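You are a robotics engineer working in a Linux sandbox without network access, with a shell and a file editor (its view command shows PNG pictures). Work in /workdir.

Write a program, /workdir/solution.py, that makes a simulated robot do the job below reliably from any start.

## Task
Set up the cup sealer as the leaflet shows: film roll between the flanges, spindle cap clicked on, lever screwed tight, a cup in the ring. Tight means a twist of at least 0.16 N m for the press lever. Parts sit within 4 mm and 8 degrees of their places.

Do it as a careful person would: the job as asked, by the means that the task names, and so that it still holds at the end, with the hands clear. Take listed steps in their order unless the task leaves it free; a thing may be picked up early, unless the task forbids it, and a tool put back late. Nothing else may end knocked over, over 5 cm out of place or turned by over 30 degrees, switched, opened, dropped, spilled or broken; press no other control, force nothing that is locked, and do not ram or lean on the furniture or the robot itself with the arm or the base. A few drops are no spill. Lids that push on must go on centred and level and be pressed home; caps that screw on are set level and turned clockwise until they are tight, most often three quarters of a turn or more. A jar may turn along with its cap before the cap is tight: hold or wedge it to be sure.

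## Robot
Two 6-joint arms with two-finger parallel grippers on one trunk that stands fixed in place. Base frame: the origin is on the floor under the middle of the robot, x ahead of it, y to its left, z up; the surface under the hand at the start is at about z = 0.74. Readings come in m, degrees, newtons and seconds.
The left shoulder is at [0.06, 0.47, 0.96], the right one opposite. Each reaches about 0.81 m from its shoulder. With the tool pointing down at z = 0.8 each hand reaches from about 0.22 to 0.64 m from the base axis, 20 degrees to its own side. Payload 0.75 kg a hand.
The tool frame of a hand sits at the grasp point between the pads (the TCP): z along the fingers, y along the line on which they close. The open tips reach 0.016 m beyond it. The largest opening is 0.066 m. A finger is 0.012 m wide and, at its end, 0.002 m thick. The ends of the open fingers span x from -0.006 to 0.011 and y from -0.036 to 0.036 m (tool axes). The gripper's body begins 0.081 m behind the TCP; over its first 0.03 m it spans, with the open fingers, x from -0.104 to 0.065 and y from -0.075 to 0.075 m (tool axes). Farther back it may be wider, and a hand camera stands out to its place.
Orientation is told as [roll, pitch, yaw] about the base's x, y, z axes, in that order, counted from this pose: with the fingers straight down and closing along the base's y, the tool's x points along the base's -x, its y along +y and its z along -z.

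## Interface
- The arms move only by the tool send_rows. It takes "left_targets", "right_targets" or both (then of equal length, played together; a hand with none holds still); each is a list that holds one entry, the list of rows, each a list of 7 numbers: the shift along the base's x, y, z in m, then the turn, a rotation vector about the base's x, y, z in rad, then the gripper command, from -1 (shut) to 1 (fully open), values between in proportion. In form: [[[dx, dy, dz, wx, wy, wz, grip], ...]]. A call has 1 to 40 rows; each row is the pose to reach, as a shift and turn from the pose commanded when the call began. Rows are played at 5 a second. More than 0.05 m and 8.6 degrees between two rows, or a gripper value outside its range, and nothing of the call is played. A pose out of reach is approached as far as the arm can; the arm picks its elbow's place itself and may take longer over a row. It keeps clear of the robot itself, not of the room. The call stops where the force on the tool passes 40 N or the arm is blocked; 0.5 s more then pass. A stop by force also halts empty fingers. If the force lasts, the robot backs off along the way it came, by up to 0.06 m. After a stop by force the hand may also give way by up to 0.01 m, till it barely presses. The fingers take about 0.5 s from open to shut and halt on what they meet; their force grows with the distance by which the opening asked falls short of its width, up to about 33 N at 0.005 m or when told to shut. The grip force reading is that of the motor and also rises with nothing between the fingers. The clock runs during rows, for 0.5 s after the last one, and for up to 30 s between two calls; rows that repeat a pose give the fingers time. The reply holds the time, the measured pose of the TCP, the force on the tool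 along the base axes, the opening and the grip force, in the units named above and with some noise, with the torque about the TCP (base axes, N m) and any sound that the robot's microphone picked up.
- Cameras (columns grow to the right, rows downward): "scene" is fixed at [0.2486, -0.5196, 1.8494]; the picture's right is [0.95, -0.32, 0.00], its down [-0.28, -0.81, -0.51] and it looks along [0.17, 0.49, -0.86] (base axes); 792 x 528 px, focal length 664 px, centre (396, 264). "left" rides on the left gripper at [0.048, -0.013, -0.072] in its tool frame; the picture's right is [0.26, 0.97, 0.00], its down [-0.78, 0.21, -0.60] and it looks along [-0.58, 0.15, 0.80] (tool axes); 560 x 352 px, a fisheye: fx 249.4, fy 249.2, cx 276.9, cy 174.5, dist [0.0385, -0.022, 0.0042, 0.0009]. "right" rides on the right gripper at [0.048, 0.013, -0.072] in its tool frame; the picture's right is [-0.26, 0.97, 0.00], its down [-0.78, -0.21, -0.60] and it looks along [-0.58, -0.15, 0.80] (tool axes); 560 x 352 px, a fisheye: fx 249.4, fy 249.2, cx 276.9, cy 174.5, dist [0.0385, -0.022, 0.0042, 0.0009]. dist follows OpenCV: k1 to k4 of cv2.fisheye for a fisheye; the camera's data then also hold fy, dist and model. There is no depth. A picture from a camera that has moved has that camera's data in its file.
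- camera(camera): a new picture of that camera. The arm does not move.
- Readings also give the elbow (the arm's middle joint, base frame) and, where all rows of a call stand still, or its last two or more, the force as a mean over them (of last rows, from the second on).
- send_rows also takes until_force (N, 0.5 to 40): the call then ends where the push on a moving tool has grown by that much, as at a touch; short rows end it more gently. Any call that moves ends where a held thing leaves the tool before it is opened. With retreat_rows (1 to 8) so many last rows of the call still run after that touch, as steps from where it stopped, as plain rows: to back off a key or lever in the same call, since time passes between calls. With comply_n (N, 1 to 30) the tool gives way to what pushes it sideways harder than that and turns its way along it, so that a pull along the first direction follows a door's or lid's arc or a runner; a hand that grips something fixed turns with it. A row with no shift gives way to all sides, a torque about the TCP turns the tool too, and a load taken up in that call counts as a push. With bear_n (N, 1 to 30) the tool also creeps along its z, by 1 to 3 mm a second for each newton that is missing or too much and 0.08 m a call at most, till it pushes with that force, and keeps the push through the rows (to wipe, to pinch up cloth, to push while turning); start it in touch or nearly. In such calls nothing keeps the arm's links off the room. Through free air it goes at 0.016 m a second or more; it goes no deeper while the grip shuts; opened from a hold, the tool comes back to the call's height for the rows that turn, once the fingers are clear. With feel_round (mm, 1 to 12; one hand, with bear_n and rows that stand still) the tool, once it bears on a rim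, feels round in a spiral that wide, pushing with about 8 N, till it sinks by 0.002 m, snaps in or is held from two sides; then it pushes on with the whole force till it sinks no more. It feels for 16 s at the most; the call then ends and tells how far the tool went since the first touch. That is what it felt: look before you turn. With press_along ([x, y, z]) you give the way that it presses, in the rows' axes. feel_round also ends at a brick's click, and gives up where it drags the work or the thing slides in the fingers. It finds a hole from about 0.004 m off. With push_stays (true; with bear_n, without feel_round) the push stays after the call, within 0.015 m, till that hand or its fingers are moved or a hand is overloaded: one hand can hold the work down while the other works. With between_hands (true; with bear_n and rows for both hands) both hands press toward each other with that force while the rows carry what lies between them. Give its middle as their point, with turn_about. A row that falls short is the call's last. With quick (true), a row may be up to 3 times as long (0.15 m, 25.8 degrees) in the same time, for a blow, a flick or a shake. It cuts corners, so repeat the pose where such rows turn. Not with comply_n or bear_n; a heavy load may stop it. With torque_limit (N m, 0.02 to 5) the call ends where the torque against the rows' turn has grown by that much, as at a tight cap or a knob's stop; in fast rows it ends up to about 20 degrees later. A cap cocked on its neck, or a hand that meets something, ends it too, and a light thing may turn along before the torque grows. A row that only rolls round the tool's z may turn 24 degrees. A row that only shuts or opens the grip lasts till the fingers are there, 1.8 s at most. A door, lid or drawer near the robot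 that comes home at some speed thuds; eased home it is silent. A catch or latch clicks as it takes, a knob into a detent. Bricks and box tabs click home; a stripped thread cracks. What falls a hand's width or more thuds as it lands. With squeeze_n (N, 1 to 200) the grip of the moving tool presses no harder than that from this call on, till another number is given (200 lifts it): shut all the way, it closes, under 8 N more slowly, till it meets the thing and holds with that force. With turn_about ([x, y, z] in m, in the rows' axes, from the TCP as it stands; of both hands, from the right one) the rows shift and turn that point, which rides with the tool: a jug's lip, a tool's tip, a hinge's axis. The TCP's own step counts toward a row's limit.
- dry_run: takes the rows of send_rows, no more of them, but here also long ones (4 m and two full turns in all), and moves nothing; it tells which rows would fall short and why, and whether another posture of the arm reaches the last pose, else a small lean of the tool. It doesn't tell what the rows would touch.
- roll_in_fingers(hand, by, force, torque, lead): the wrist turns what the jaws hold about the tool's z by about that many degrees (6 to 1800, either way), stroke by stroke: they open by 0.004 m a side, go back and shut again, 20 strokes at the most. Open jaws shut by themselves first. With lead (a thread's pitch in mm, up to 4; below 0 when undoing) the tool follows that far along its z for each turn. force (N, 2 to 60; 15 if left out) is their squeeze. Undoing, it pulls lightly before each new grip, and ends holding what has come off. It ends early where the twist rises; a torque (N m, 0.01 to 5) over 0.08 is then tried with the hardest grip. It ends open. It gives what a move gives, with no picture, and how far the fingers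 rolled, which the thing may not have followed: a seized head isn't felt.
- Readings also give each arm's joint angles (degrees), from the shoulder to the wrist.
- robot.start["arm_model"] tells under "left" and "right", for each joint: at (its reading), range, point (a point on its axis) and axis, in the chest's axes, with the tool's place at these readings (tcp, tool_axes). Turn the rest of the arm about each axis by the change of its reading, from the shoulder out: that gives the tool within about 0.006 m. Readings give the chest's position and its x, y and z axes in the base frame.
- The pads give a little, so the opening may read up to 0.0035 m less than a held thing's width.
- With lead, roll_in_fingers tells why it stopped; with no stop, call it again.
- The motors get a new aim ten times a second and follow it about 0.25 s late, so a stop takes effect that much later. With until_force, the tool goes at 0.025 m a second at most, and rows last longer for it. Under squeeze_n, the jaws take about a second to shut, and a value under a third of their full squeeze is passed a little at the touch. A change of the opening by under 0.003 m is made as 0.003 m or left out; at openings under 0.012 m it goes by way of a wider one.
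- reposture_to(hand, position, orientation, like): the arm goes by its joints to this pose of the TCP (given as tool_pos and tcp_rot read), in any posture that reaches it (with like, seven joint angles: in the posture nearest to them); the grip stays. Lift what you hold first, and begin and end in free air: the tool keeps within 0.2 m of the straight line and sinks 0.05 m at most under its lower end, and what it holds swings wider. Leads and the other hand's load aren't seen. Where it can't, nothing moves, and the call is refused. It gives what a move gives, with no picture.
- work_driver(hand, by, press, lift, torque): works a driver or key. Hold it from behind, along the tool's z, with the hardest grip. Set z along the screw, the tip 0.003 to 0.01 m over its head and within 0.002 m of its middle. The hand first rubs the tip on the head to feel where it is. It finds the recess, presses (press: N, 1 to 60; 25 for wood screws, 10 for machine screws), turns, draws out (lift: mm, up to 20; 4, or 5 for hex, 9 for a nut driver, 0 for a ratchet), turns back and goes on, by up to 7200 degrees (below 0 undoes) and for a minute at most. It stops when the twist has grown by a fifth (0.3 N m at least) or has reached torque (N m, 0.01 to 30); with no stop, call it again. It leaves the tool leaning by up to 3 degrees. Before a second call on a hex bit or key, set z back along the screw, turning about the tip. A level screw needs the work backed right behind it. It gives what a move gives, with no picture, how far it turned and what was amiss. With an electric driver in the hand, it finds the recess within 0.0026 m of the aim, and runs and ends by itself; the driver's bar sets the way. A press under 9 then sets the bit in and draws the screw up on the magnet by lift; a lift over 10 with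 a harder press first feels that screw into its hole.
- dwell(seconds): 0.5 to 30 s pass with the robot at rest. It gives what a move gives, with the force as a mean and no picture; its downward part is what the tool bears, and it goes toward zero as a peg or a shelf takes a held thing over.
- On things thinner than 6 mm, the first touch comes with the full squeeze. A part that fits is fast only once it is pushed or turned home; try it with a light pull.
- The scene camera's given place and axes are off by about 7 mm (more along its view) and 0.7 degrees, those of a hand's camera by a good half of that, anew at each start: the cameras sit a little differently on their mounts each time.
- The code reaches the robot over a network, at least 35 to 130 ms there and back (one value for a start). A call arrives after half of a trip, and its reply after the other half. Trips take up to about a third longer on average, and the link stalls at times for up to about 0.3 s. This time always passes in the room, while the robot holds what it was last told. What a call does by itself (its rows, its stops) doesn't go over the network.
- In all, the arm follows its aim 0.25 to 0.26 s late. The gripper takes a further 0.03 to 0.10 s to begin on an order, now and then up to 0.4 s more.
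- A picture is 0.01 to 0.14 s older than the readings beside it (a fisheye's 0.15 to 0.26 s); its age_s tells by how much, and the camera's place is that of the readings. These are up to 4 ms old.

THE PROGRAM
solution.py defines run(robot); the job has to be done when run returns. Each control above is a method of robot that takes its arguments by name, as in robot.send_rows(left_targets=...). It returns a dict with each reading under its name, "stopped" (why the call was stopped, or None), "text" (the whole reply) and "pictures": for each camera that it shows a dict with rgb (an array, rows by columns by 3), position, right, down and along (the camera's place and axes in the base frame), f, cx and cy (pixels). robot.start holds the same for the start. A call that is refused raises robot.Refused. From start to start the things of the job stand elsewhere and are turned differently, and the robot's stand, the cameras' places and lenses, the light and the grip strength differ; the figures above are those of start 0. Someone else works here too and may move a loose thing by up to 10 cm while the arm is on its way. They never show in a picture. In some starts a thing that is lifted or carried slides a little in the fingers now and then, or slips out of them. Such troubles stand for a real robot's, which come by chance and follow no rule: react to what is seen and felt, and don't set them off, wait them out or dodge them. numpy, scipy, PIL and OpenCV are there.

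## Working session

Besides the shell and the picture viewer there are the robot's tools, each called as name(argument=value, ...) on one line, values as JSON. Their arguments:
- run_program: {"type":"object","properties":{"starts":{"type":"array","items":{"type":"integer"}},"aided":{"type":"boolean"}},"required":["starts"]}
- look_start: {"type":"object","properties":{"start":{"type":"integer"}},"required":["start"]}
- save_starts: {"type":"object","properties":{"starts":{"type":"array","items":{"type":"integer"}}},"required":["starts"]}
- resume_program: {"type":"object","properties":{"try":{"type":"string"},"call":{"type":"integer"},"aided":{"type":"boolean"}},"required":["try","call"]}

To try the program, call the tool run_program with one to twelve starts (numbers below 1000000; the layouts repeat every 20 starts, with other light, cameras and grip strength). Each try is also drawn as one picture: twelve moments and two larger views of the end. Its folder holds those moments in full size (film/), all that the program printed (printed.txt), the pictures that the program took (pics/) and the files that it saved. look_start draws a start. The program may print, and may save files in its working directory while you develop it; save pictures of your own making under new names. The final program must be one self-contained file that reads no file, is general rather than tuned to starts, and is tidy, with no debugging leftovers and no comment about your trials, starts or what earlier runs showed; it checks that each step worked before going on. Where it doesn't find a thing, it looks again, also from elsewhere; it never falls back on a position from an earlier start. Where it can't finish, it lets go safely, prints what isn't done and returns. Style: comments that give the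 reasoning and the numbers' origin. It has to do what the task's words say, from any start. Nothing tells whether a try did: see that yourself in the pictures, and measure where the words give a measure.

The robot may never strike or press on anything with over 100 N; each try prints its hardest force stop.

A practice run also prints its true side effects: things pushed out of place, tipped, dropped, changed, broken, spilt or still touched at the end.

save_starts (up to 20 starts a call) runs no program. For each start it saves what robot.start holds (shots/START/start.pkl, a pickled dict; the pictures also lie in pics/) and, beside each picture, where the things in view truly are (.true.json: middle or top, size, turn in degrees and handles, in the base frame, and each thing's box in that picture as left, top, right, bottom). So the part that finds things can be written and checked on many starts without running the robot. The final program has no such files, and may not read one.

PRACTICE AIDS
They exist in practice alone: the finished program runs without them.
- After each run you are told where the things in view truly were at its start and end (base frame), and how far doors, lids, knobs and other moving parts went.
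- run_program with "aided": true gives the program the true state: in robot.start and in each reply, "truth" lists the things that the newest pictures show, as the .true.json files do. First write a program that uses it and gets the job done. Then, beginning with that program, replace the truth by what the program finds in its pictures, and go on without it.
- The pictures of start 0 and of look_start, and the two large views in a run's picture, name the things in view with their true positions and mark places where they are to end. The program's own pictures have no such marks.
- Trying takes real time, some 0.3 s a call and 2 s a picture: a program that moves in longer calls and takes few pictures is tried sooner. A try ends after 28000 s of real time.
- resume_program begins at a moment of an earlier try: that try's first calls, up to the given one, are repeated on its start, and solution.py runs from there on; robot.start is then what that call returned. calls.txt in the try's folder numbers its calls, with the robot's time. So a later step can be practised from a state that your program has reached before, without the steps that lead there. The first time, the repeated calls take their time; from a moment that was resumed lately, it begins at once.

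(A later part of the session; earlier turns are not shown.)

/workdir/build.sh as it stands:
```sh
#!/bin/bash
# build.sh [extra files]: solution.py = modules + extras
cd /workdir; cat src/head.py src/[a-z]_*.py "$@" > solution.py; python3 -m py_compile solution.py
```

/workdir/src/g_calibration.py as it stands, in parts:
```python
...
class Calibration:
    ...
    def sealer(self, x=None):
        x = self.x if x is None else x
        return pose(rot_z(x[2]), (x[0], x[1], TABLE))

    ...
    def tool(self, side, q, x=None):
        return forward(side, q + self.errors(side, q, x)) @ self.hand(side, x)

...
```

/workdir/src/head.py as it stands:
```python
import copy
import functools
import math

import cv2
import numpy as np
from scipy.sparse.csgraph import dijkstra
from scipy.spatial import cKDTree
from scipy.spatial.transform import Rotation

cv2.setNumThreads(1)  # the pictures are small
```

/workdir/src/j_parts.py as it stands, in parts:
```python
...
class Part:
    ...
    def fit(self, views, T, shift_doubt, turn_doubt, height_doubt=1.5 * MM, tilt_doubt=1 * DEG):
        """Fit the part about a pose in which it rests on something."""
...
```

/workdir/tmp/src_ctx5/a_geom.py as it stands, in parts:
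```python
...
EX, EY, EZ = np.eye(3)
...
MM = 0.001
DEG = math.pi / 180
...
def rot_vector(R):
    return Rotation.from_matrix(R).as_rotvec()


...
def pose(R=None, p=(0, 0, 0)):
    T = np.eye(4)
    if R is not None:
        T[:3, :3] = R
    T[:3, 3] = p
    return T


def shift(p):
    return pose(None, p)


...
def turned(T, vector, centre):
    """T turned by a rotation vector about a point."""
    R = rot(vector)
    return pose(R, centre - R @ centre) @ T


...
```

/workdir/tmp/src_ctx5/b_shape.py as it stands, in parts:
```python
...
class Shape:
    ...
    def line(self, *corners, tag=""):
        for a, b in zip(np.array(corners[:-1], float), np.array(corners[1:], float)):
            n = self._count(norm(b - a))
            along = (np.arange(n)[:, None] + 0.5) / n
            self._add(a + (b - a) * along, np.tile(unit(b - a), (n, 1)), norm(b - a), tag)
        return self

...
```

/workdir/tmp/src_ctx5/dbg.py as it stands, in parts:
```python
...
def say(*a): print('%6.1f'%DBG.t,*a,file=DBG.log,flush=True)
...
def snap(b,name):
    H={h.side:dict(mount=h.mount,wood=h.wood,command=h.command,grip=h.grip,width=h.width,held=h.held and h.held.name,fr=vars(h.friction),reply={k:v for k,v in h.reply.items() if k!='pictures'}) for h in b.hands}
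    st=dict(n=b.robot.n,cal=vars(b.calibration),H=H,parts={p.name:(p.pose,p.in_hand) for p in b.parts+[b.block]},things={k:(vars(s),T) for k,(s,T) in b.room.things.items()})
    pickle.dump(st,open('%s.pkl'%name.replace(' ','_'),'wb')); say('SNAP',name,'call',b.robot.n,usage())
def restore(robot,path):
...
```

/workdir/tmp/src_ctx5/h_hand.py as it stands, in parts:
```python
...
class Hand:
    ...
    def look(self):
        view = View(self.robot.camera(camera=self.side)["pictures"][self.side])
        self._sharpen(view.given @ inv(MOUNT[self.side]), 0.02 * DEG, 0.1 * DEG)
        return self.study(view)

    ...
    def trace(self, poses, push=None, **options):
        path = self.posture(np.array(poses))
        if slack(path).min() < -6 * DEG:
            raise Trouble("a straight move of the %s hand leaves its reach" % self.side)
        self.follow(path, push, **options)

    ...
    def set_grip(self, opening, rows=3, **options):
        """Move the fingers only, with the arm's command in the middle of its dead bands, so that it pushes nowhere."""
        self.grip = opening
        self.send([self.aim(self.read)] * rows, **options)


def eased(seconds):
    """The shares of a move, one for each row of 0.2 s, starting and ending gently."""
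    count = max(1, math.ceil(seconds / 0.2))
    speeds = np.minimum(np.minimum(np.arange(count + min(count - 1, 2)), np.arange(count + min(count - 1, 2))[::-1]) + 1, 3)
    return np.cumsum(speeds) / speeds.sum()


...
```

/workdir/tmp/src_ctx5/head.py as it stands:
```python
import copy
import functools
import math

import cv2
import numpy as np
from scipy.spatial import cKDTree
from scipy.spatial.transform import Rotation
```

```bash
cd /workdir; cat src/j_parts.py src/g_calibration.py src/i_scene.py
```

```text
# ---------------------------------------------------------------- the parts and how they are found

# Colours as ranges of log green, log red/green and log blue/green, each less that of the table's wood in the
# same camera, which takes out the exposure and the colour cast.
COLOURS = {
    "orange": ((-1.6, 0.35, -1.8), (0.3, 1.0, -0.15)),
    "red": ((-1.8, 0.45, -0.1), (0.0, 1.6, 0.45)),
    "blue": ((-1.3, -0.9, 0.42), (0.3, -0.25, 1.2)),
    "teal": ((-0.5, -0.8, 0.0), (0.8, -0.22, 0.35)),
    "film": ((-0.1, -0.8, 0.05), (1.5, -0.06, 0.35)),
    "grey": ((-0.65, -0.2, 0.09), (1.5, -0.06, 0.36)),
    "black": ((-4.0, -0.28, 0.08), (-0.45, -0.01, 0.5)),
    "brown": ((-0.9, 0.06, -0.45), (0.3, 0.3, -0.06)),
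    "wood": ((-1.5, -0.05, -0.45), (0.5, 0.3, 0.08)),
}
BITS = {name: 1 << k for k, name in enumerate(COLOURS)}


def tones(view):
    r, g, b = cv2.split(np.log(cv2.GaussianBlur(view.rgb.astype(np.float32), (0, 0), 0.7) + 6))
    return cv2.merge([g, r - g, b - g])


def wood_tone(views):
    """The table's tone in the views of one camera."""
    points = grid(np.arange(0.27, 0.8, 0.02), np.arange(-0.55, 0.6, 0.02), [TABLE + MM])
    samples = []
    for view in views:
        pixels, seen = view.sees(points, margin=0)
        samples.append(view.lookup(tones(view), pixels[seen]))
    return np.median(np.concatenate(samples), axis=0)


def colour_bits(view):
    """For each pixel, a bit for each of the colours."""
    if view.colours is None:
        relative = tones(view) - view.wood.astype(np.float32)
        view.colours = sum((cv2.inRange(relative, *COLOURS[name]) > 0) * np.uint16(bit) for name, bit in BITS.items())
    return view.colours


def round_about(radius, z, count=12):
    a = np.arange(count) * 2 * math.pi / count
    return np.c_[radius * np.cos(a), radius * np.sin(a), np.full(count, z)]


def on_axis(low, high, count=10):
    return np.c_[np.zeros((count, 2)), np.linspace(low, high, count)]


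def lying(height, rise=0.0):
    """A round part on its side with its z along the table's x, rising by an angle."""
    return pose(rot_y((90 - rise) * DEG), (0, 0, height * MM))


def standing(height=0.0, upside_down=False):
    return pose(rot_x(math.pi * upside_down), (0, 0, height * MM))


class Part:
    """A thing to be found: its shape, where it has which colour, and the ways in which it can lie on the table."""

    def __init__(self, name, shape, paint, lies, rest=None, is_round=True, glints=False):
        self.name, self.shape, self.lies, self.is_round, self.glints = name, shape, lies, is_round, glints
        self.paint = {colour: np.array(points, float) * MM for colour, points in paint.items()}
        self.rest = rest  # length, width and height of the wooden rest on which it comes
        self.centre = np.mean(shape.bounds, axis=0)
        self.buttons, self.spread = (), 0.0  # where a fingertip may push it home, and the hand's opening for that
        self.pose = self.in_hand = self.seat = self.entry = self.grips = self.weight = None

    def goes(self, seat, weight, *grips):
        self.seat, self.entry, self.weight, self.grips = seat, self.entry or seat, weight, grips
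        return self

    def its_rest(self):
        """The rest under the part as (shape, pose), or None if the part lies too low to be on one."""
        if self.rest is None or self.pose[2, 3] - TABLE < self.lies[0][2, 3] - 5 * MM:
            return None
        length, width, height = self.rest
        return (Shape().box((-length / 2, length / 2), (-width / 2, width / 2), (0, height), edges=False),
                on_table(*self.middle[:2], math.atan2(self.pose[1, 2], self.pose[0, 2])))

    @property
    def middle(self):
        return apply(self.pose, self.centre)

    def colour_share(self, views, T):
        """How much of the part's first colour shows where it would be at this pose."""
        colour, points = next(iter(self.paint.items()))
        hits = np.concatenate([view.lookup(colour_bits(view), pixels[seen]) & BITS[colour] > 0
                               for view in views for pixels, seen in [view.sees(apply(T, points), (self.name,))]])
        return (hits.sum() + 0.5) / (len(hits) + 1)

    def fit(self, views, T, shift_doubt, turn_doubt, height_doubt=1.5 * MM, tilt_doubt=1 * DEG):
        """Fit the part about a pose in which it rests on something."""
        middle = shift(apply(T, self.centre))
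        spread = np.diag([tilt_doubt, tilt_doubt, turn_doubt, shift_doubt, shift_doubt, height_doubt])
        if self.is_round:
            spread[:3] -= np.outer(T[:3, 2], T[:3, 2]) @ spread[:3]
        by_hue = self.glints and middle[2, 3] < TABLE + 0.12  # hue tells steel from the wooden table, not from the sealer
        fit = track([v.hues() for v in views] if by_hue else views, self.shape, middle, spread, inv(middle) @ T, (self.name,))
        fit.colour = self.colour_share(views, fit.pose)
        # True places reach a share of 0.5 to 0.8, and a colour of 0.7 or more unless they are seen edge-on.
        fit.believable = fit.support > 30 and fit.share > 0.42 and (fit.colour > 0.5 or fit.share > 0.6)
        return fit


class Finder:
    """Searches views for parts. Their colours, laid on level planes and averaged over the views, propose places;
    a fit of the edges decides."""

    STEP, RISE = 0.004, 0.008

    def __init__(self, views, low=(0.2, -0.72), high=(0.9, 0.72)):
        self.views, self.layers = views, {}
        self.xs, self.ys = (np.arange(a, b, self.STEP) for a, b in zip(low, high))
        self.open = [self._open(view) for view in views]

    @staticmethod
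    def _open(view):
        """Where a view shows the table, or what stands on it, rather than the sealer or the leaflet."""
        pixels = grid(np.arange(1, view.height, 4), np.arange(1, view.width, 4))[:, ::-1]
        rays = view.rays(pixels) @ view.pose[:3, :3].T
        points = view.pose[:3, 3] + rays * ((TABLE + MM - view.pose[2, 3]) / np.minimum(rays[:, 2:], -0.05))
        loose = [name for name in view.blockers if name not in ("sealer", "leaflet", "furniture")]
        seen = view.sees(points, loose, 0)[1] & (rays[:, 2] < -0.05)
        seen = cv2.erode(seen.reshape(-1, len(range(1, view.width, 4))).astype(np.uint8), np.ones((3, 3), np.uint8))
        return cv2.resize(seen, (view.width, view.height), interpolation=cv2.INTER_NEAREST) > 0

    def layer(self, level, colour):
        """For each point of a level plane, the share of the views that show this colour there."""
        if level not in self.layers:
            points = grid(self.xs, self.ys, [TABLE + level * self.RISE]).reshape(len(self.xs), -1, 3)
            votes, total = np.zeros((len(BITS), *points.shape[:2]), np.float32), 0.3
            for view, is_open in zip(self.views, self.open):
                local = apply(inv(view.pose), points).astype(np.float32)
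                pixels = view.project(local)
                weight = cv2.remap(is_open.view(np.uint8), pixels, None, cv2.INTER_NEAREST) * (local[..., 2] > 0)
                weight = weight * (0.35 / np.linalg.norm(local, axis=2))  # near views count more
                bits, total = cv2.remap(colour_bits(view), pixels, None, cv2.INTER_NEAREST), total + weight
                for vote, bit in zip(votes, BITS.values()):
                    vote += weight * (bits & bit > 0)
            self.layers[level] = dict(zip(BITS, (255 * votes / total).astype(np.uint8)))
        return np.pad(self.layers[level][colour] / np.float32(255), 60)

    def proposals(self, part, count):
        """The poses at which the part's colours are there and end where the part ends, the best first."""
        found, size, layer = [], (len(self.xs), len(self.ys)), functools.cache(self.layer)
        for lie in part.lies:
            terms, plane = [], grid(*[np.arange(-0.22, 0.22, 0.005)] * 2, [0])
            gap = np.min([part.shape.distance(apply(inv(lie), plane + (0, 0, z))) for z in np.arange(0, 0.21, 0.008)], axis=0)
            rim = plane[(gap > 0.007) & (gap < 0.012)]
            for (colour, points), weight in zip(part.paint.items(), (1,) if len(part.paint) == 1 else (0.7, 0.3)):
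                points = apply(lie, points)
                halo = rim[cKDTree(points[:, :2]).query(rim[:, :2])[0] < 0.05] + (0, 0, points[:, 2].mean())
                halo = halo[::len(halo) // 24 + 1]
                terms += [(colour, points, weight / len(points)), (colour, halo, -0.5 * weight / len(halo)),
                          ("wood", halo, 0.3 * weight / len(halo))]
            spins = [0.0] if part.is_round and abs(lie[2, 2]) > 0.99 else np.arange(0, 360, 6) * DEG
            scores = np.zeros((len(spins), *size), np.float32)
            for score, spin in zip(scores, spins):
                for colour, points, weight in terms:
                    for x, y, z in points @ rot_z(spin).T:
                        i, j = 60 + int(round(x / self.STEP)), 60 + int(round(y / self.STEP))
                        score += weight * layer(round(z / self.RISE), colour)[i:i + size[0], j:j + size[1]]
            for _ in range(count):
                k, i, j = np.unravel_index(scores.argmax(), scores.shape)
                found.append((float(scores[k, i, j]), on_table(self.xs[i], self.ys[j], spins[k]) @ lie))
                similar = np.abs(wrap(np.array(spins) - spins[k])) < 35 * DEG
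                scores[similar, max(i - 5, 0):i + 6, max(j - 5, 0):j + 6] = -1
        return sorted(found, key=lambda item: -item[0])[:count]

    def best_views(self, part, T, count=4):
        sizes = [Outline(view, part.shape, T, (part.name,)).weights.sum() for view in self.views]
        return [self.views[k] for k in np.argsort(sizes)[::-1][:count]]

    def find(self, part, others=(), count=8):
        """The best fit of the part that doesn't lie inside one of the other parts, or None."""
        fits = []
        for score, T in self.proposals(part, count):
            if score > max([0.3] + [0.8 * fit.score for fit in fits]):
                fit = part.fit(self.best_views(part, T), T, 4 * MM, 4 * DEG, 2 * MM, 1.5 * DEG)
                fit.score, fit.rating = score, fit.share + 0.3 * fit.colour + 0.3 * score
                points = apply(fit.pose, np.concatenate(list(part.paint.values())))
                apart_from_others = all(np.mean(o.shape.distance(apply(inv(o.pose), points)) < 3 * MM) < 0.3 for o in others)
                if fit.believable and fit.colour > 0.5 and apart_from_others:
                    fits.append(fit)
        return max(fits, key=lambda f: f.rating, default=None)
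# ---------------------------------------------------------------- where the hands truly are

class Calibration:
    """A Kalman filter for the sealer's place and for each arm's errors, fed by every hand picture of the sealer.

    The readings of an arm are off by a constant angle at each joint and by a bend that grows with gravity's
    moment. A small offset of the hand takes up what the fit of the camera to the fingers leaves over."""

    ARM_DOUBT = np.r_[np.array([0.6, 0.6, 0.6, 2.2, 2.2, 2.2]) * DEG,  # joint offsets
                      np.array([0.01, 0.06, 0.1, 0.4, 0.4, 0.4]) * DEG,  # bend per N m
                      [0.4 * DEG] * 3, [1 * MM] * 3]  # the hand's offset
    LEFT_OVER = np.array([0.15 * DEG] * 3 + [0.7 * MM] * 3)  # what this model misses in a single picture
    PLACE = {"left": slice(3, 21), "right": slice(21, 39)}

    def __init__(self, x, y, yaw):
        self.x = np.r_[x, y, yaw, np.zeros(36)]
        self.P = np.diag(np.r_[20 * MM, 20 * MM, 1.5 * DEG, self.ARM_DOUBT, self.ARM_DOUBT] ** 2)

    def sealer(self, x=None):
        x = self.x if x is None else x
        return pose(rot_z(x[2]), (x[0], x[1], TABLE))

    def errors(self, side, q, x=None):
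        """True joint angles less read ones."""
        own = (self.x if x is None else x)[self.PLACE[side]]
        return own[:6] + own[6:12] * moments(side, q)

    def hand(self, side, x=None):
        return twist((self.x if x is None else x)[self.PLACE[side]][12:])

    def tool(self, side, q, x=None):
        return forward(side, q + self.errors(side, q, x)) @ self.hand(side, x)

    def _expect(self, side, q, mount, x):
        """The sealer's pose in the camera's frame, and its derivatives by the state."""
        def seen(x):
            return inv(self.tool(side, q, x) @ mount) @ self.sealer(x)

        M = seen(x)
        J, back = np.zeros((6, len(x))), inv(M)
        for i in [0, 1, 2, *range(len(x))[self.PLACE[side]]]:
            J[:, i] = _small_twist(seen(x + 1e-6 * np.eye(len(x))[i]) @ back) / 1e-6
        return M, J

    def learn(self, side, q, mount, view):
        """Fit the sealer in a picture, learn from it, and set the view's pose and doubt as against the sealer."""
        M, J = self._expect(side, q, mount, self.x)
        spread = np.linalg.cholesky(J @ self.P @ J.T + np.diag(self.LEFT_OVER ** 2))
        view.pose, view.doubt = self.tool(side, q) @ mount, np.zeros((6, 6))
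        fit = track([view], SEALER, view.pose, spread, M, ("sealer",))
        view.fit = fit if fit.support > 40 and fit.share > 0.5 and norm(fit.x) < 7 else None
        if view.fit is None:
            view.doubt = spread
            return
        seen = inv(view.pose) @ fit.pose
        # The picture's own evidence, with the prior taken out again, as information about a twist of the fitted pose.
        whiten = np.linalg.inv(spread)
        information, pull = whiten.T @ (np.linalg.inv(fit.covariance) - np.eye(6)) @ whiten, whiten.T @ fit.x
        soften = np.linalg.inv(np.eye(6) + information * self.LEFT_OVER ** 2)
        information, pull = soften @ information, soften @ pull
        x, prior = self.x, np.linalg.inv(self.P)
        for _ in range(3):
            M, J = self._expect(side, q, mount, x)
            total = prior + J.T @ information @ J
            x = x + np.linalg.solve(total, J.T @ (information @ untwist(seen @ inv(M)) + pull) - prior @ (x - self.x))
        self.x, self.P = x, np.linalg.inv(total)
        view.pose, view.doubt = self.sealer() @ inv(seen), spread @ np.linalg.cholesky(fit.covariance)


def fit_mount(side, view, opening):
    """The camera's pose in the frame of the open fingers; the task gives its doubt as 4 mm and 0.4 degrees."""
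    spread = np.diag([0.4 * DEG] * 3 + [3 * MM, 3 * MM, 4.5 * MM])
    fit = track([view], finger_shape(opening), view.pose, spread, inv(MOUNT[side]))
    return inv(fit.pose) @ view.pose, fit.share


# ---------------------------------------------------------------- finding the sealer

def on_table(x, y, yaw):
    return pose(rot_z(yaw), (x, y, TABLE))


def scan_scene(view, shape, rest, middle, spans, step, blur):
    """The place on the table (x, y, yaw) within these spans at which the scene picture bears out a large shape best."""
    places = grid(np.arange(-spans[0], spans[0], step), np.arange(-spans[1], spans[1], step), [0])
    moves, found = shifts(places), []
    for yaw in np.arange(-spans[2], spans[2], 2.5 * DEG):
        scores = Outline(view, shape, on_table(*middle, yaw) @ rest).scores(moves, blur)
        found.append((scores.max(), *(places[scores.argmax(), :2] + middle), yaw))
    return np.array(max(found)[1:])


def find_sealer(view):
    """The sealer's place from the scene picture, and the share of its edges that was found. Corrects view.pose.

    It has to stand where both arms reach it, facing the robot."""
    place = scan_scene(view, SEALER, np.eye(4), (0.47, 0.05), (0.12, 0.18, 25 * DEG), 0.006, 2)
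    doubt = np.array([0.01, 0.01, 0.05] + [0.4 * DEG] * 3 + [0.005, 0.005, 0.01])
    fit = Fit([view], SEALER, lambda z: view.given @ inv(view.given @ twist((z * doubt)[3:]))
              @ on_table(*(place + (z * doubt)[:3])), np.zeros(9), (5, 3, 2, 2))
    view.pose = view.given @ twist((fit.x * doubt)[3:])
    return place + (fit.x * doubt)[:3], fit.share


def find_leaflet(view):
    return on_table(*scan_scene(view, LEAFLET, LEAFLET_LEAN, (0.7, -0.28), (0.15, 0.24, 30 * DEG), 0.008, 3)) @ LEAFLET_LEAN


def refit_leaflet(views, T):
    """The scene picture leaves the leaflet up to 2 cm off; the hands' pictures do better."""
    middle = shift(T[:3, 3])
    spread = np.diag([0.1 * DEG, 0.5 * DEG, 1.5 * DEG, 12 * MM, 12 * MM, 1.5 * MM])
    fit = track(views, LEAFLET, middle, spread, inv(middle) @ T, ("leaflet",))
    return fit.pose if fit.support > 60 and fit.share > 0.4 else T
```

```bash
cd /workdir; cat src/c_view.py; sed -n 1,161p src/b_shape.py
```

```text
# ---------------------------------------------------------------- pictures and edge fitting

class View:
    """One picture with its lens and its pose in the base frame."""

    def __init__(self, picture):
        self.rgb = np.asarray(picture["rgb"])[:, :, :3]
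        self.height, self.width = self.rgb.shape[:2]
        self.focal = np.array([picture["f"], picture.get("fy", picture["f"])], np.float32)
        self.centre = np.array([picture["cx"], picture["cy"]], np.float32)
        self.dist = np.array(picture["dist"], np.float32) if picture.get("model") == "fisheye" else None
        self.given = frame(picture["along"], np.array(picture["down"], float), picture["position"])
        self.pose = self.given
        self.doubt = np.zeros((6, 6))  # the pose errs by twist(doubt @ z), z being a unit normal
        self.blockers = {}  # name: (shape, pose) of the things that may be in the way
        self.usable = np.zeros((self.height, self.width), bool)
        self.usable[3:-3, 3:-3] = True
        if self.dist is not None:
            rows, columns = np.indices(self.usable.shape)
            # The fisheye's image circle ends about 280 px from its centre.
            self.usable &= np.hypot(columns - self.centre[0], rows - self.centre[1]) < 272
        self.wood = self.read = None  # the table's tone in this camera, and the arm's readings
        self.source, self.by_hue = self, False  # copies of a view share what is worked out from its pixels
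        self.maps, self.colours = {}, None

    def project(self, points):
        if self.dist is None:
            return self.centre + self.focal * points[..., :2] / np.maximum(points[..., 2:], 1e-3)
        r = np.maximum(np.hypot(points[..., 0], points[..., 1]), 1e-9)
        return self.centre + self.focal * points[..., :2] * (self._bend(np.arctan2(r, points[..., 2])) / r)[..., None]

    def _bend(self, angle):
        k, a = self.dist, angle * angle
        return angle * (1 + a * (k[0] + a * (k[1] + a * (k[2] + a * k[3]))))

    def rays(self, pixels):
        d = (np.asarray(pixels, float) - self.centre) / self.focal
        r = np.maximum(np.linalg.norm(d, axis=-1, keepdims=True), 1e-9)
        if self.dist is None:
            angle = np.arctan(r)
        else:
            angle = r.copy()
            for _ in range(5):
                angle += r - self._bend(angle)
        return np.concatenate([d / r * np.sin(angle), np.cos(angle)], axis=-1)

    def lookup(self, image, pixels):
        """Nearest pixel values; outside the picture those of its border."""
        u = np.clip(np.rint(pixels[..., 0]), 0, self.width - 1).astype(int)
        v = np.clip(np.rint(pixels[..., 1]), 0, self.height - 1).astype(int)
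        return image[v, u]

    def hues(self):
        """The same view with the edges of hue alone: the glint on a steel rod outshines its outline but has no hue."""
        view = copy.copy(self)
        view.by_hue = True
        return view

    def edge_maps(self, blur):
        """For each of 8 edge directions, how near every second pixel is to such an edge (up to 127)."""
        if (self.by_hue, blur) not in self.maps:
            gx, gy, light = gradients(self.source, self.by_hue)
            xx, xy, yy = (cv2.transform(a * b, np.ones((1, a.shape[2]))) for a, b in ((gx, gx), (gx, gy), (gy, gy)))
            maps = {1: [], 2: [], 3: [], 4: []}
            for a in np.arange(8) * math.pi / 8:
                c, s = math.cos(a), math.sin(a)
                across = np.maximum(c * c * xx + 2 * c * s * xy + s * s * yy, 0)
                along = np.maximum(xx + yy - across, 0)
                strength = cv2.GaussianBlur(edge_strength(np.sqrt(across) - 1.5 * np.sqrt(along), light) * self.usable, (0, 0), 0.8)
                # Less what is usual round about, or print and clutter would bear out any shape.
                for size, planes in maps.items():
                    spread = cv2.dilate(strength, cv2.getStructuringElement(cv2.MORPH_ELLIPSE, (2 * size + 1,) * 2))[::2, ::2]
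                    near = cv2.GaussianBlur(spread, (0, 0), 0.3 * size) - 0.8 * cv2.blur(spread, (21, 21))
                    planes.append((127 * near * self.usable[::2, ::2]).astype(np.int8))
            self.maps.update({(self.by_hue, size): np.array(planes) for size, planes in maps.items()})
        return self.maps[self.by_hue, blur]

    def sees(self, points, ignore=(), margin=1.5 * MM):
        """The pixels of points, and which of these are in sight."""
        local = apply(inv(self.pose), points)
        pixels = self.project(local)
        seen = (local[:, 2] > 0.01) & self.lookup(self.usable, pixels)
        for name, (shape, T) in self.blockers.items():
            if name not in ignore and seen.any():
                back = inv(T)
                seen[seen] = ~shape.hides(apply(back, self.pose[:3, 3]), apply(back, points[seen]), margin)
        return pixels, seen


@functools.lru_cache(maxsize=5)
def gradients(view, by_hue):
    """x and y gradients of brightness and two colour differences, or of hue alone, and the local brightness."""
    if by_hue:
        r, g, b = cv2.split(110 * np.log(cv2.GaussianBlur(view.rgb.astype(np.float32), (0, 0), 0.8) + 20))
        planes, light = cv2.merge([r - g, b - g]), np.full(r.shape, 60, np.float32)
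    else:
        r, g, b = cv2.split(view.rgb.astype(np.float32))
        light = cv2.GaussianBlur(0.3 * r + 0.5 * g + 0.2 * b, (0, 0), 0.6)
        planes = np.dstack([light, cv2.GaussianBlur(cv2.merge([r - g, 0.5 * (r + g) - b]), (0, 0), 0.9)])
        light = cv2.GaussianBlur(light, (0, 0), 1.5)
    return cv2.Scharr(planes, cv2.CV_32F, 1, 0) / 32, cv2.Scharr(planes, cv2.CV_32F, 0, 1) / 32, light


def edge_strength(gradient, light):
    """Gradients as 0 to 1: relative to the brightness, above the grain, and saturating so that glints don't rule."""
    g = np.maximum(gradient - 0.7, 0) / (light + 25)
    return g / (g + 0.025)


class Outline:
    """The edge points of a shape that a view should show."""

    def __init__(self, view, shape, T, ignore=()):
        self.view, self.shape, self.pose = view, shape, T
        M = inv(view.pose) @ T
        eye = inv(M)[:3, 3]
        points, tangents, lengths, owners = shape.edges(eye)
        pixels, seen = view.sees(apply(T, points), ignore)
        k = np.flatnonzero(seen)
        k = k[~shape.hides(eye, points[k])]
        step = view.project(apply(M, points[k] + tangents[k] * MM)) - pixels[k]
        scale = np.maximum(np.linalg.norm(step, axis=1), 1e-6)
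        self.index, self.points, self.pixels, self.owners = k, points[k], pixels[k], owners[k]
        self.normals = np.c_[-step[:, 1], step[:, 0]] / scale[:, None]
        # Each point counts for the length of edge that it stands for, up to 4 px.
        self.weights = np.minimum(scale * lengths[k] / MM / 4, 1.0)

    def search(self, reach):
        """Find the candidate edges up to reach px to either side of each point."""
        gx, gy, light = gradients(self.view.source, self.view.by_hue)
        offsets = np.arange(-reach - 1, reach + 2, dtype=np.float32)
        n = self.normals[:, None, :]
        t = np.stack([n[..., 1], -n[..., 0]], axis=-1)
        line = self.pixels[:, None, :] + offsets[None, :, None] * n

        def sample(image, at):
            return cv2.remap(image, at.astype(np.float32), None, cv2.INTER_LINEAR, borderMode=cv2.BORDER_REPLICATE)

        x, y = (sum(sample(g, line + d * t) for d in (-1.5, 0, 1.5)) / 3 for g in (gx, gy))
        across = np.linalg.norm(x * n[..., :1] + y * n[..., 1:], axis=2)
        along = np.linalg.norm(x * t[..., :1] + y * t[..., 1:], axis=2)
        before, here, after = across[:, :-2], across[:, 1:-1], across[:, 2:]
        peak = (here >= before) & (here > after) & self.view.lookup(self.view.usable, line[:, 1:-1])
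        self.offsets = offsets[1:-1] + np.where(peak, 0.5 * (after - before) / np.maximum(2 * here - before - after, 1e-6), 0)
        self.strengths = peak * edge_strength(here - 1.2 * along[:, 1:-1], sample(light, line)[:, 1:-1])
        # Two model edges under 2.5 px apart melt into one in the picture, which then lies on neither.
        i, j = cKDTree(self.pixels).query_pairs(4.0, output_type="ndarray").T
        gap = np.abs(((self.pixels[i] - self.pixels[j]) * self.normals[i]).sum(1))
        melt = (gap > 0.7) & (gap < 2.5) & (np.abs((self.normals[i] * self.normals[j]).sum(1)) > 0.95)
        self.trust = np.ones(len(self.pixels))
        self.trust[np.r_[i[melt], j[melt]]] = 0.25

    def moved(self, T):
        """How far each point moves across its edge when the shape goes to this pose."""
        return ((self.view.project(apply(inv(self.view.pose) @ T, self.points)) - self.pixels) * self.normals).sum(1)

    def scores(self, moves, blur, count=160):
        """How well the picture's edges bear out the shape after each of the moves, which must leave its aspect much the same."""
        if self.weights.sum() < 3:
            return np.zeros(len(moves))
        view, total = self.view, np.cumsum(self.weights)
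        k = np.searchsorted(total, (np.arange(count) + 0.5) * total[-1] / count)
        bins = np.rint(np.arctan2(self.normals[k, 1], self.normals[k, 0]) * 8 / math.pi).astype(int) % 8
        points, maps, out = apply(self.pose, self.points[k]).astype(np.float32), view.edge_maps(blur), []
        for chunk in np.array_split((inv(view.pose) @ moves).astype(np.float32), len(moves) // 400 + 1):
            pixels = view.project(points @ chunk[:, :3, :3].transpose(0, 2, 1) + chunk[:, None, :3, 3])
            u = np.clip(np.rint(pixels[..., 0] / 2), 0, maps.shape[2] - 1).astype(int)
            v = np.clip(np.rint(pixels[..., 1] / 2), 0, maps.shape[1] - 1).astype(int)
            out.append(maps[bins, v, u].mean(1) / 127)
        return np.concatenate(out)

    def match(self, moved, sigma):
        """Each point's distance to the edge that probably is its own, and how sure that is."""
        gaps = self.offsets - moved[:, None]
        odds = self.strengths * np.exp(-0.5 * (gaps / sigma) ** 2)
        total = odds.sum(1)
        return (odds * gaps).sum(1) / (total + 1e-9), total / (total + 0.15)


class Fit:
    """Fits the pose place(x) of a shape to the edges in some views. x is scaled so that its prior is a unit normal.

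    Each view's own pose may give way within its doubt."""

    def __init__(self, views, shape, place, x, reaches=(4, 3, 2, 2), ignore=()):
        size = len(x)
        x = np.r_[x, np.zeros(6 * len(views))]
        self.shape = shape

        def seen(k, x):
            view = views[k]
            return view.pose @ twist(view.doubt @ x[size + 6 * k:][:6]) @ inv(view.pose) @ place(x[:size])

        for reach in reaches:
            found = []
            for k, view in enumerate(views):
                T = seen(k, x)
                outline = Outline(view, shape, T, ignore)
                if len(outline.points) >= 4:
                    outline.search(reach + 1)
                    chain = np.zeros((6, len(x)))
                    for i in [*range(size), *range(size + 6 * k, size + 6 * k + 6)]:
                        chain[:, i] = _small_twist(inv(T) @ seen(k, x + 1e-3 * np.eye(len(x))[i])) / 1e-3
                    slopes = np.array([outline.moved(T @ twist(1e-5 * e)) for e in np.eye(6)]).T / 1e-5
                    found.append((k, outline, slopes @ chain))
            for sigma in np.maximum(np.array([0.6, 0.5, 0.4]) * reach, 0.8):
                information, pull = np.eye(len(x)), -x
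                for k, outline, J in found:
                    gap, sure = outline.match(outline.moved(seen(k, x)), sigma)
                    # Neighbouring points err alike, so one counts as 1.5 px although it's measured to 0.3 px.
                    w = outline.weights * outline.trust * sure / (1.5 ** 2 + 0.3 * sigma ** 2)
                    information = information + J.T @ (J * w[:, None])
                    pull = pull + J.T @ (w * gap)
                x += np.linalg.solve(information, pull)
        self.x, self.pose, self.surprise = x[:size], place(x[:size]), float(x @ x)
        self.covariance = np.linalg.inv(information)[:size, :size]
        self.seen = [seen(k, x) for k in range(len(views))]  # the pose as each view has it
        self.found = [(o, o.match(o.moved(seen(k, x)), 1.0)[1]) for k, o, _ in found]
        self.size = sum(o.weights.sum() for o, _ in self.found)
        self.support = sum((o.weights * sure).sum() for o, sure in self.found)
        self.share = self.support / max(self.size, 1e-9)

    def share_of(self, *tags):
        """The share of these edges that was found, and how much of them was in sight."""
        size = support = 0.0
        for o, sure in self.found:
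            w = o.weights * np.isin(o.owners, [i for i, tag in enumerate(o.shape.tags) if tag in tags])
            size, support = size + w.sum(), support + (w * sure).sum()
        return support / max(size, 1e-9), size


def _small_twist(T):
    return np.array([T[2, 1], T[0, 2], T[1, 0], *T[:3, 3]])


def grid(*axes):
    return np.stack(np.meshgrid(*axes, indexing="ij"), axis=-1).reshape(-1, len(axes))


def twists(vectors):
    moves = np.tile(np.eye(4), (len(vectors), 1, 1))
    moves[:, :3, :3] = Rotation.from_rotvec(vectors[:, :3]).as_matrix()
    moves[:, :3, 3] = vectors[:, 3:]
    return moves


def shifts(vectors):
    return twists(np.c_[np.zeros((len(vectors), 3)), vectors])


def track(views, shape, before, spread, after=np.eye(4), ignore=()):
    """Fit a shape that is expected at before @ twist(spread @ z) @ after, z being a unit normal.

    Where the doubt spans more than a few pixels, likely poses are first drawn by lot and scored."""

    def place(z):
        return before @ twist(spread @ z) @ after

    size = spread.shape[1]
    starts = np.zeros((1, size))
    outlines = [Outline(view, shape, before @ after, ignore) for view in views]
    weights = np.concatenate([o.weights for o in outlines])
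    slopes = np.array([np.concatenate([o.moved(place(0.01 * e)) for o in outlines]) for e in np.eye(size)]) / 0.01
    squares, ways = np.linalg.eigh((slopes * weights) @ slopes.T / (weights.sum() + 1e-9))
    pixels = np.sqrt(np.maximum(squares, 1e-9))
    if pixels.max() > 2.5:
        lots = np.random.default_rng(0)
        Z = lots.normal(size=(3000, size)) * 1.4
        for blur in (4, 2, 1):
            moves = before @ twists(Z @ spread.T) @ inv(before)
            scores = sum(o.weights.sum() * o.scores(moves, blur, 160 // len(views)) for o in outlines) / weights.sum()
            best = Z[np.argsort(0.002 * (Z * Z).sum(1) - scores)[:40]]
            Z = np.repeat(best, 30, axis=0) + (lots.normal(size=(1200, size)) * np.minimum(0.5, 0.5 * blur / pixels)) @ ways.T
        for z in best:
            if len(starts) < 4 and np.linalg.norm((starts[1:] - z) @ ways * pixels, axis=1).min(initial=9) > 2:
                starts = np.r_[starts, [z]]
    return max((Fit(views, shape, place, z, ignore=ignore) for z in starts), key=lambda f: f.share - 0.003 * f.surprise)
# ---------------------------------------------------------------- edge models

class Shape:
    """A rigid thing as its edges and as the solids that hide them. Built in mm, kept in m."""

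    def __init__(self, spacing=3.0, clear=False):
        self.spacing, self.clear = spacing, clear  # a clear thing hides nothing
        self.tags = []
        self.points, self.tangents = np.zeros((0, 3)), np.zeros((0, 3))
        self.lengths, self.owners = np.zeros(0), np.zeros(0, int)
        self.cones, self.solids = [], []

    def _tag(self, tag):
        if tag not in self.tags:
            self.tags.append(tag)
        return self.tags.index(tag)

    def _count(self, length):
        return max(2, int(round(length / self.spacing)))

    def _add(self, points, tangents, length, tag):
        n = len(points)
        self.points = np.r_[self.points, points * MM]
        self.tangents = np.r_[self.tangents, tangents]
        self.lengths = np.r_[self.lengths, np.full(n, length * MM / n)]
        self.owners = np.r_[self.owners, np.full(n, self._tag(tag))]

    def line(self, *corners, tag=""):
        for a, b in zip(np.array(corners[:-1], float), np.array(corners[1:], float)):
            n = self._count(norm(b - a))
            along = (np.arange(n)[:, None] + 0.5) / n
            self._add(a + (b - a) * along, np.tile(unit(b - a), (n, 1)), norm(b - a), tag)
        return self

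    def circle(self, centre, radius, axis=2, tag=""):
        n = max(8, self._count(2 * math.pi * radius))
        a = np.arange(n)[:, None] * 2 * math.pi / n
        u, v = np.eye(3)[(axis + 1) % 3], np.eye(3)[(axis + 2) % 3]
        self._add(np.array(centre) + radius * (np.cos(a) * u + np.sin(a) * v),
                  np.cos(a) * v - np.sin(a) * u, 2 * math.pi * radius, tag)
        return self

    def box(self, xs, ys, zs, tag="", edges=True, bore=None):
        """A box; bore = (x, y, radius) is a hole through it along z."""
        if edges:
            for z in zs:
                self.line(*[(xs[i], ys[j], z) for i, j in ((0, 0), (0, 1), (1, 1), (1, 0), (0, 0))], tag=tag)
            for x in xs:
                for y in ys:
                    self.line((x, y, zs[0]), (x, y, zs[1]), tag=tag)
        ends = np.sort(np.array([xs, ys, zs], float), axis=1) * MM
        self.solids.append((ends[:, 0], ends[:, 1], 2, None, None if bore is None else np.array(bore) * MM))
        return self

    def tube(self, ends, radius, bore=0.0, at=(0, 0), axis=2, tag="", rims=(0, 1), solid=True):
        """A cylinder, or with two radii a cone, along an axis; at gives the other two coordinates."""
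        radii = np.broadcast_to(np.array(radius, float), 2)
        centres = np.array([np.insert(np.array(at, float), axis, e) for e in ends])
        for i in rims:
            self.circle(centres[i], radii[i], axis, tag)
            if bore:
                self.circle(centres[i], bore, axis, tag)
        self.cones.append((centres * MM, radii * MM, self._count(abs(ends[1] - ends[0])), self._tag(tag)))
        return self.ring(ends, radii.min(), bore, at, axis) if solid else self

    def ring(self, ends, radius, bore=0.0, at=(0, 0), axis=2):
        """A round solid without edges."""
        low, high = (np.insert(np.add(at, side * radius), axis, end) * MM for side, end in zip((-1.0, 1.0), sorted(ends)))
        self.solids.append((low, high, axis, np.r_[at, radius] * MM, np.r_[at, bore] * MM if bore else None))
        return self

    def edges(self, eye):
        """Edge points, tangents, lengths and tags, with the outlines of round parts as seen from eye."""
        parts = [(self.points, self.tangents, self.lengths, self.owners)]
        for centres, radii, n, tag in self.cones:
            length = norm(centres[1] - centres[0])
            axis = (centres[1] - centres[0]) / length
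            height = (eye - centres[0]) @ axis
            out = eye - centres[0] - height * axis
            cos = (radii[0] + (radii[1] - radii[0]) * height / length) / max(norm(out), 1e-9)
            if abs(cos) < 0.97:
                out = unit(out)
                along = (np.arange(n)[:, None] + 0.5) / n
                for side in (-1, 1):
                    radial = cos * out + side * math.sqrt(1 - cos * cos) * np.cross(axis, out)
                    a, b = centres + radii[:, None] * radial
                    parts.append((a + (b - a) * along, np.tile(unit(b - a), (n, 1)),
                                  np.full(n, length / n), np.full(n, tag)))
        return [np.concatenate(c) for c in zip(*parts)]

    def hides(self, eye, points, margin=-0.4 * MM):
        """Which points have a solid between them and the eye. The solids grow by margin."""
        d = points - eye
        d[np.abs(d) < 1e-9] = 1e-9
        hidden = np.zeros(len(points), bool)
        if self.clear or not self.solids:
            return hidden
        near = np.flatnonzero(np.less(*_through_box(eye, d, *self.bounds, margin)))
        for low, high, axis, outer, bore in self.solids if len(near) else []:
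            enter, leave = _through_box(eye, d[near], low, high, margin)
            crossed = (enter < leave) & ~hidden[near]
            if not crossed.any():
                continue
            k, enter, leave = near[crossed], enter[crossed], leave[crossed]
            plane = [i for i in range(3) if i != axis]
            if outer is not None:
                a, b = _through_circle(eye[plane] - outer[:2], d[k][:, plane], outer[2] + margin)
                enter, leave = np.maximum(enter, a), np.minimum(leave, b)
            hit = enter < leave
            if bore is not None:
                a, b = _through_circle(eye[plane] - bore[:2], d[k][:, plane], bore[2] - margin)
                hit &= (enter < a) | (leave > b)
            hidden[k] = hit
        return hidden

    def distance(self, points):
        """The distance of points from the solids; below zero inside them."""
        nearest = np.full(len(points), 9.0)
        for low, high, axis, outer, bore in self.solids:
            out = np.maximum(low - points, points - high)
            plane = [i for i in range(3) if i != axis]
            if outer is not None:
                out[:, plane[0]] = np.linalg.norm(points[:, plane] - outer[:2], axis=1) - outer[2]
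                out[:, plane[1]] = -9.0
            if bore is not None:
                out[:, plane[0]] = np.maximum(out[:, plane[0]],
                                              bore[2] - np.linalg.norm(points[:, plane] - bore[:2], axis=1))
            nearest = np.minimum(nearest, np.linalg.norm(np.maximum(out, 0), axis=1) + np.minimum(out.max(1), 0))
        return nearest

    def bounds(self):
        return np.min([s[0] for s in self.solids], axis=0), np.max([s[1] for s in self.solids], axis=0)

    def balls(self):
        """Balls (x, y, z, radius) that stand for the shape while it is carried."""
        balls = [np.c_[self.points, np.zeros(len(self.points))][::max(1, len(self.points) // 40)]]
        for centres, radii, _, _ in self.cones:
            count = int(norm(centres[1] - centres[0]) / max(radii.min(), 15 * MM))
            if count > 1:
                balls.append(np.linspace(*np.c_[centres, radii], count + 2)[1:-1])
        return np.concatenate(balls)


def _through_box(origin, d, low, high, margin):
    """Where the segments from origin to origin + d enter and leave a box."""
    a, b = ((low - margin - origin) / d).T, ((high + margin - origin) / d).T
    first, last = np.minimum(a, b), np.maximum(a, b)
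    return (np.maximum(np.maximum(first[0], first[1]), np.maximum(first[2], 0)),
            np.minimum(np.minimum(last[0], last[1]), np.minimum(last[2], 1)))


def _through_circle(origin, d, radius):
    """Where rays enter and leave a circle about zero; an empty span for those that miss it."""
    a, b = (d * d).sum(1), d @ origin
    disc = b * b - a * (origin @ origin - radius * radius)
    root = np.sqrt(np.maximum(disc, 0))
    return np.where(disc > 0, (-b - root) / a, 9.0), np.where(disc > 0, (-b + root) / a, -9.0)
```

```bash
cd /workdir; tail -25 runs/022_start4/log.txt; cat > src/try1.py <<'EOF'
def run(robot):
    b=restore(robot,'022*/s43'); p=b.P['lever']; h=b.hands[1]
    try:
        S=b.calibration.sealer()@p.seat.place; ax=S[:3,3]; base=turned(h.tool,-EZ*5*DEG,ax)
        def at(a): return turned(base,EZ*a*DEG,ax)
        def tq(): return np.array(h.reply['left_wrist_torque'])
        def ang(): return rot_vector(h.tool[:3,:3]@base[:3,:3].T)[2]/DEG
        def state(l): say(l,'z %.1f'%((h.tool[2,3]-base[2,3])*1000),'ang %.1f'%ang(),'F',h.force,'T',(tq()*100).round(),'open %.1f'%(h.opening*1000),h.reply['stopped'] or '',h.reply.get('heard',''))
        a0=5; stops=0
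        for k in range(30):
            h.set_grip(0,3)
            try: h.trace([at(a0+(-38-a0)*s) for s in np.r_[0,eased(1.2)]],-EZ*1,torque_limit=.3)
            except Stopped as e: stops+=1
            state('%d'%k)
            h.held=None; h.set_grip(.042,2); a1=ang()
            h.trace([at(a1+(5-a1)*s) for s in eased(1.0)])
            if k%3==0 or stops:
                v=[h.look()]; f=p.fit(v,S@shift((0,0,-.004)),1*MM,1*DEG,3*MM,1*DEG); say('   lever short %.1f tilt %.1f'%((f.pose[2,3]-S[2,3])*1000,math.acos(f.pose[2,2])/DEG))
            snap(b,'s%d'%k)
            if stops>=3: break
        h.set_grip(.045,3); h.line(h.tool@shift((0,0,-.06)))
    except Exception:
        print(traceback.format_exc()[-700:])
EOF
./build.sh src/dbg.py src/try1.py
```

```text
 547.5 38 z -1.2 ang -37.9 F [ 6.7 -3.6  6.3] T [  7.   1. -15.] open 29.1 
 548.5   grip 42.0 force 0.1
 553.2   grip 29.1 force 32.6
 556.2 39 z -0.5 ang -37.8 F [ 7.  -1.9  5.9] T [  7.   2. -21.] open 29.1 
 557.2   grip 42.2 force 0.1
 560.4   fit f007 fit<run share 0.67 support 83 z [-0.2  0.4 -0.  -0.7 -0.7 -1.3] sealer 0.63/101
 560.4    lever short -3.8 tilt 0.4
 561.9   grip 29.1 force 33.3
 564.9 40 z 1.4 ang -37.5 F [ 4.9 -0.6  5.4] T [  2.  11. -24.] open 29.1 
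 565.9   grip 42.0 force 0.2
 570.6   grip 28.9 force 32.9
 573.6 41 z 1.4 ang -37.1 F [ 6.1 -6.5  7. ] T [3. 2. 4.] open 28.7 
 574.6   grip 41.8 force 0.2
 579.4   grip 28.7 force 33.3
 583.2 42 z -0.9 ang -37.7 F [-8.4  2.2  0.1] T [-22.  -8.  22.] open 28.7 
 584.4   grip 41.8 force 0.1
 587.6   fit f008 fit<run share 0.70 support 90 z [-0.4  0.4  0.  -0.3 -1.9 -1.5] sealer 0.65/106
 587.6    lever short -4.4 tilt 0.6
 589.1   grip 28.7 force 33.2
 592.1 43 z -0.4 ang -37.5 F [-5.7  1.   0.3] T [-22.  14.  22.] open 28.7 
 593.1   grip 41.8 force 0.1
 596.5 SNAP s43 call 254 wall 310 cpu 3 rss 166 MB send_rows 294 camera 7
 597.9   grip 28.9 force 33.2
 599.1   grip 44.9 force 0.0
 601.7   line l err [-0.8 -0.5  1.5] F [ 0.8 -1.9  0.5] q [ 32.   5.  99. 101.  23.  74.]
```

resume_program(try="022_start4", call=254)

```text
start 4: the program ran to its end; ended at 867 s after 132 calls; force stops 0; side effects: none; picture: runs/023_start4/film.png
truly, at the start (base frame, m): orange flange middle [0.517, -0.204, 0.788], turned 78.0 degrees; orange flange middle [0.5, -0.285, 0.788], turned 78.0 degrees; film roll middle [0.371, -0.134, 0.776], turned 153.0 degrees; steel roller middle [0.636, 0.313, 0.766], turned 116.0 degrees; blue winder middle [0.565, 0.296, 0.766], turned 90.0 degrees; drip pan middle [0.334, 0.532, 0.756], turned -147.0 degrees; cup ring middle [0.324, 0.269, 0.75], turned -57.0 degrees; plastic cup middle [0.474, 0.261, 0.792], turned -80.0 degrees; spindle cap middle [0.385, -0.283, 0.768], turned -79.0 degrees; press lever middle [0.459, 0.368, 0.753], turned 140.0 degrees; roll rest middle [0.371, -0.134, 0.746], turned -118.0 degrees
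truly, at the end (base frame, m): orange flange middle [0.517, -0.204, 0.788], turned 78.0 degrees; orange flange middle [0.5, -0.285, 0.788], turned 78.0 degrees; film roll middle [0.371, -0.134, 0.776], turned 153.0 degrees; steel roller middle [0.636, 0.313, 0.766], turned 116.0 degrees; blue winder middle [0.565, 0.296, 0.766], turned 90.0 degrees; drip pan middle [0.334, 0.532, 0.756], turned -147.0 degrees; cup ring middle [0.324, 0.269, 0.75], turned -57.0 degrees; plastic cup middle [0.474, 0.261, 0.792], turned -80.0 degrees; spindle cap middle [0.385, -0.283, 0.768], turned -79.0 degrees; press lever middle [0.528, 0.05, 1.09], turned 139.0 degrees
```

```bash
cd /workdir; grep -v "grip \|SNAP\|fit f" runs/023_start4/log.txt | cut -c1-200; tail -5 runs/023_start4/printed.txt | cut -c1-600
```

```text
 601.0 0 z 0.4 ang -37.7 F [-10.3   2.6  -0.4] T [-18.   6.  23.] open 28.9  
 605.2    lever short -5.0 tilt 0.6
 609.7 1 z 0.0 ang -38.0 F [-1.3  3.   1.2] T [-17.  -1.   1.] open 29.1  
 619.8 2 z 2.0 ang -37.6 F [-0.4 -1.4  3.9] T [-6. 11. 15.] open 29.1  
 628.5 3 z -0.3 ang -37.7 F [ 6.4 -2.   6.3] T [ 14.   3. -17.] open 29.1  
 633.3    lever short -5.3 tilt 0.5
 638.2 4 z -1.7 ang -37.9 F [ 4.  -1.3  3.2] T [17.  4. -6.] open 28.9  
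 646.7 5 z 2.1 ang -37.6 F [-9.1  0.9 -0.4] T [-18.   7.  20.] open 28.9  
 655.5 6 z 0.1 ang -37.9 F [10.  -4.6  8.7] T [10. -7.  3.] open 28.7  
 659.8    lever short -6.0 tilt 0.6
 664.3 7 z -0.3 ang -37.5 F [-4.9  0.2 -0.3] T [-6. -5. 52.] open 28.7  
 672.9 8 z -2.3 ang -37.9 F [-11.9   3.5  -0.1] T [-21.   2.  41.] open 28.7  
 681.6 9 z -1.3 ang -37.9 F [12.1 -5.1  8. ] T [ 18.   9. -13.] open 28.7  
 685.8    lever short -5.9 tilt 0.6
 690.3 10 z -0.7 ang -38.0 F [12.9 -5.6  8.9] T [  8.   4. -17.] open 28.7  
 698.8 11 z -1.3 ang -37.8 F [-4.5  1.5  0.6] T [-14.  13.  20.] open 28.7  
 707.8 12 z -1.2 ang -38.0 F [ 4.7 -1.9  3.1] T [-3. 18. -6.] open 28.7  
 712.2    lever short -6.4 tilt 0.7
 716.7 13 z 0.3 ang -37.6 F [-11.3   1.4   0.8] T [-24.  11.  25.] open 28.7  
 725.4 14 z -1.4 ang -37.9 F [-12.8   4.3   0.3] T [-21.  13.  38.] open 28.7  
 733.9 15 z -1.1 ang -37.6 F [ 0.9 -1.9  2.9] T [-15.   8.   9.] open 28.7  
 738.3    lever short -5.6 tilt 0.4
 742.8 16 z -1.3 ang -37.8 F [-7.9  2.1  0.2] T [-18.  14.  34.] open 28.7  
 751.8 17 z 0.0 ang -37.7 F [-9.6  2.6 -0.8] T [-23.   8.  40.] open 28.7  
 760.8 18 z -1.4 ang -37.7 F [11.2 -4.4  9. ] T [-11.   1.  -4.] open 28.7  
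 765.0    lever short -5.8 tilt 0.6
 769.5 19 z -0.4 ang -37.8 F [0.5 0.4 4.3] T [-8. 12.  5.] open 28.7  
 778.3 20 z -1.7 ang -37.9 F [-7.4  2.5 -0.2] T [-12.   4.  38.] open 28.7  
 787.5 21 z -2.3 ang -37.9 F [12.1 -4.6  6.8] T [ 14.   4. -16.] open 28.7  
 791.7    lever short -6.2 tilt 0.0
 796.2 22 z -0.7 ang -37.9 F [-8.8  3.3  1.1] T [-9.  3. 52.] open 28.7  
 804.9 23 z -0.5 ang -37.8 F [-2.4 -0.3  0.1] T [-6. -1. 54.] open 28.7  
 813.6 24 z -0.3 ang -38.1 F [-4.   0.6  0.3] T [-19.  17.  15.] open 28.7  
 817.8    lever short -6.1 tilt 0.7
 823.9 25 z -0.9 ang -38.3 F [ 8.7 -6.1  6. ] T [12.  4. -7.] open 28.7  
 832.6 26 z -0.9 ang -38.0 F [12.5 -4.9  9.2] T [ 17.  11. -17.] open 28.7  
 841.1 27 z 1.3 ang -37.4 F [-9.6  1.2  0.9] T [-24.  -2.  24.] open 28.7  
 845.3    lever short -6.0 tilt 0.6
 849.8 28 z -2.4 ang -37.8 F [-11.2   2.7  -0.6] T [-21.  10.  37.] open 28.7  
 858.3 29 z 1.2 ang -37.4 F [-6.3  2.9  0.5] T [-18.  14.  26.] open 28.7  
 866.5   line l err [-0.6 -1.4  0.3] F [ 3.5 -2.1  1.3] q [ 32.   5.  99. 100.  23.  75.]
```

```bash
cd /workdir; grep "SNAP" runs/023_start4/log.txt | head -8 | cut -c1-60; cat > src/try1.py <<'EOF'
def run(robot):
    b=restore(robot,'023*/s2'); p=b.P['lever']; h=b.hands[1]
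    try:
        S=b.calibration.sealer()@p.seat.place; ax=S[:3,3]; base=turned(h.tool,-EZ*5*DEG,ax)
        def at(a): return turned(base,EZ*a*DEG,ax)
        def tq(): return np.array(h.reply['left_wrist_torque'])
        def ang(): return rot_vector(h.tool[:3,:3]@base[:3,:3].T)[2]/DEG
        def state(l): say(l,'z %.1f'%((h.tool[2,3]-base[2,3])*1000),'ang %.1f'%ang(),'F',h.force,'T',(tq()*100).round(),'open %.1f'%(h.opening*1000),h.reply['stopped'] or '',h.reply.get('heard',''))
        def truth():
            r=b.robot.camera(camera='scene'); say('    ',[t for t in r['truth'] if 'lever' in str(t.get('name',t))])
        a0=5; truth()
        for k,lim in enumerate([.06,.1,.1,.15,.15,.15,.15,.2,.2,.25,.1,.06]):
            h.set_grip(0,3)
            try: h.trace([at(a0+(-38-a0)*s) for s in np.r_[0,eased(2.4)]],-EZ*1,torque_limit=lim)
            except Stopped as e: pass
            state('%d lim %.2f'%(k,lim))
            h.held=None; h.set_grip(.042,2); a1=ang()
            h.trace([at(a1+(5-a1)*s) for s in eased(1.0)])
            truth()
        h.set_grip(.045,3); h.line(h.tool@shift((0,0,-.06)))
    except Exception:
        print(traceback.format_exc()[-700:])
EOF
./build.sh src/dbg.py src/try1.py
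```

```text
 605.2 SNAP s0 call 259 wall 287 cpu 1 rss 117 MB send_rows 
 614.0 SNAP s1 call 263 wall 294 cpu 1 rss 117 MB send_rows 
 624.1 SNAP s2 call 267 wall 302 cpu 1 rss 117 MB send_rows 
 633.3 SNAP s3 call 272 wall 310 cpu 1 rss 126 MB send_rows 
 642.5 SNAP s4 call 276 wall 316 cpu 1 rss 126 MB send_rows 
 651.1 SNAP s5 call 280 wall 323 cpu 1 rss 126 MB send_rows 
 659.8 SNAP s6 call 285 wall 331 cpu 1 rss 134 MB send_rows 
 668.5 SNAP s7 call 289 wall 337 cpu 1 rss 134 MB send_rows 
```

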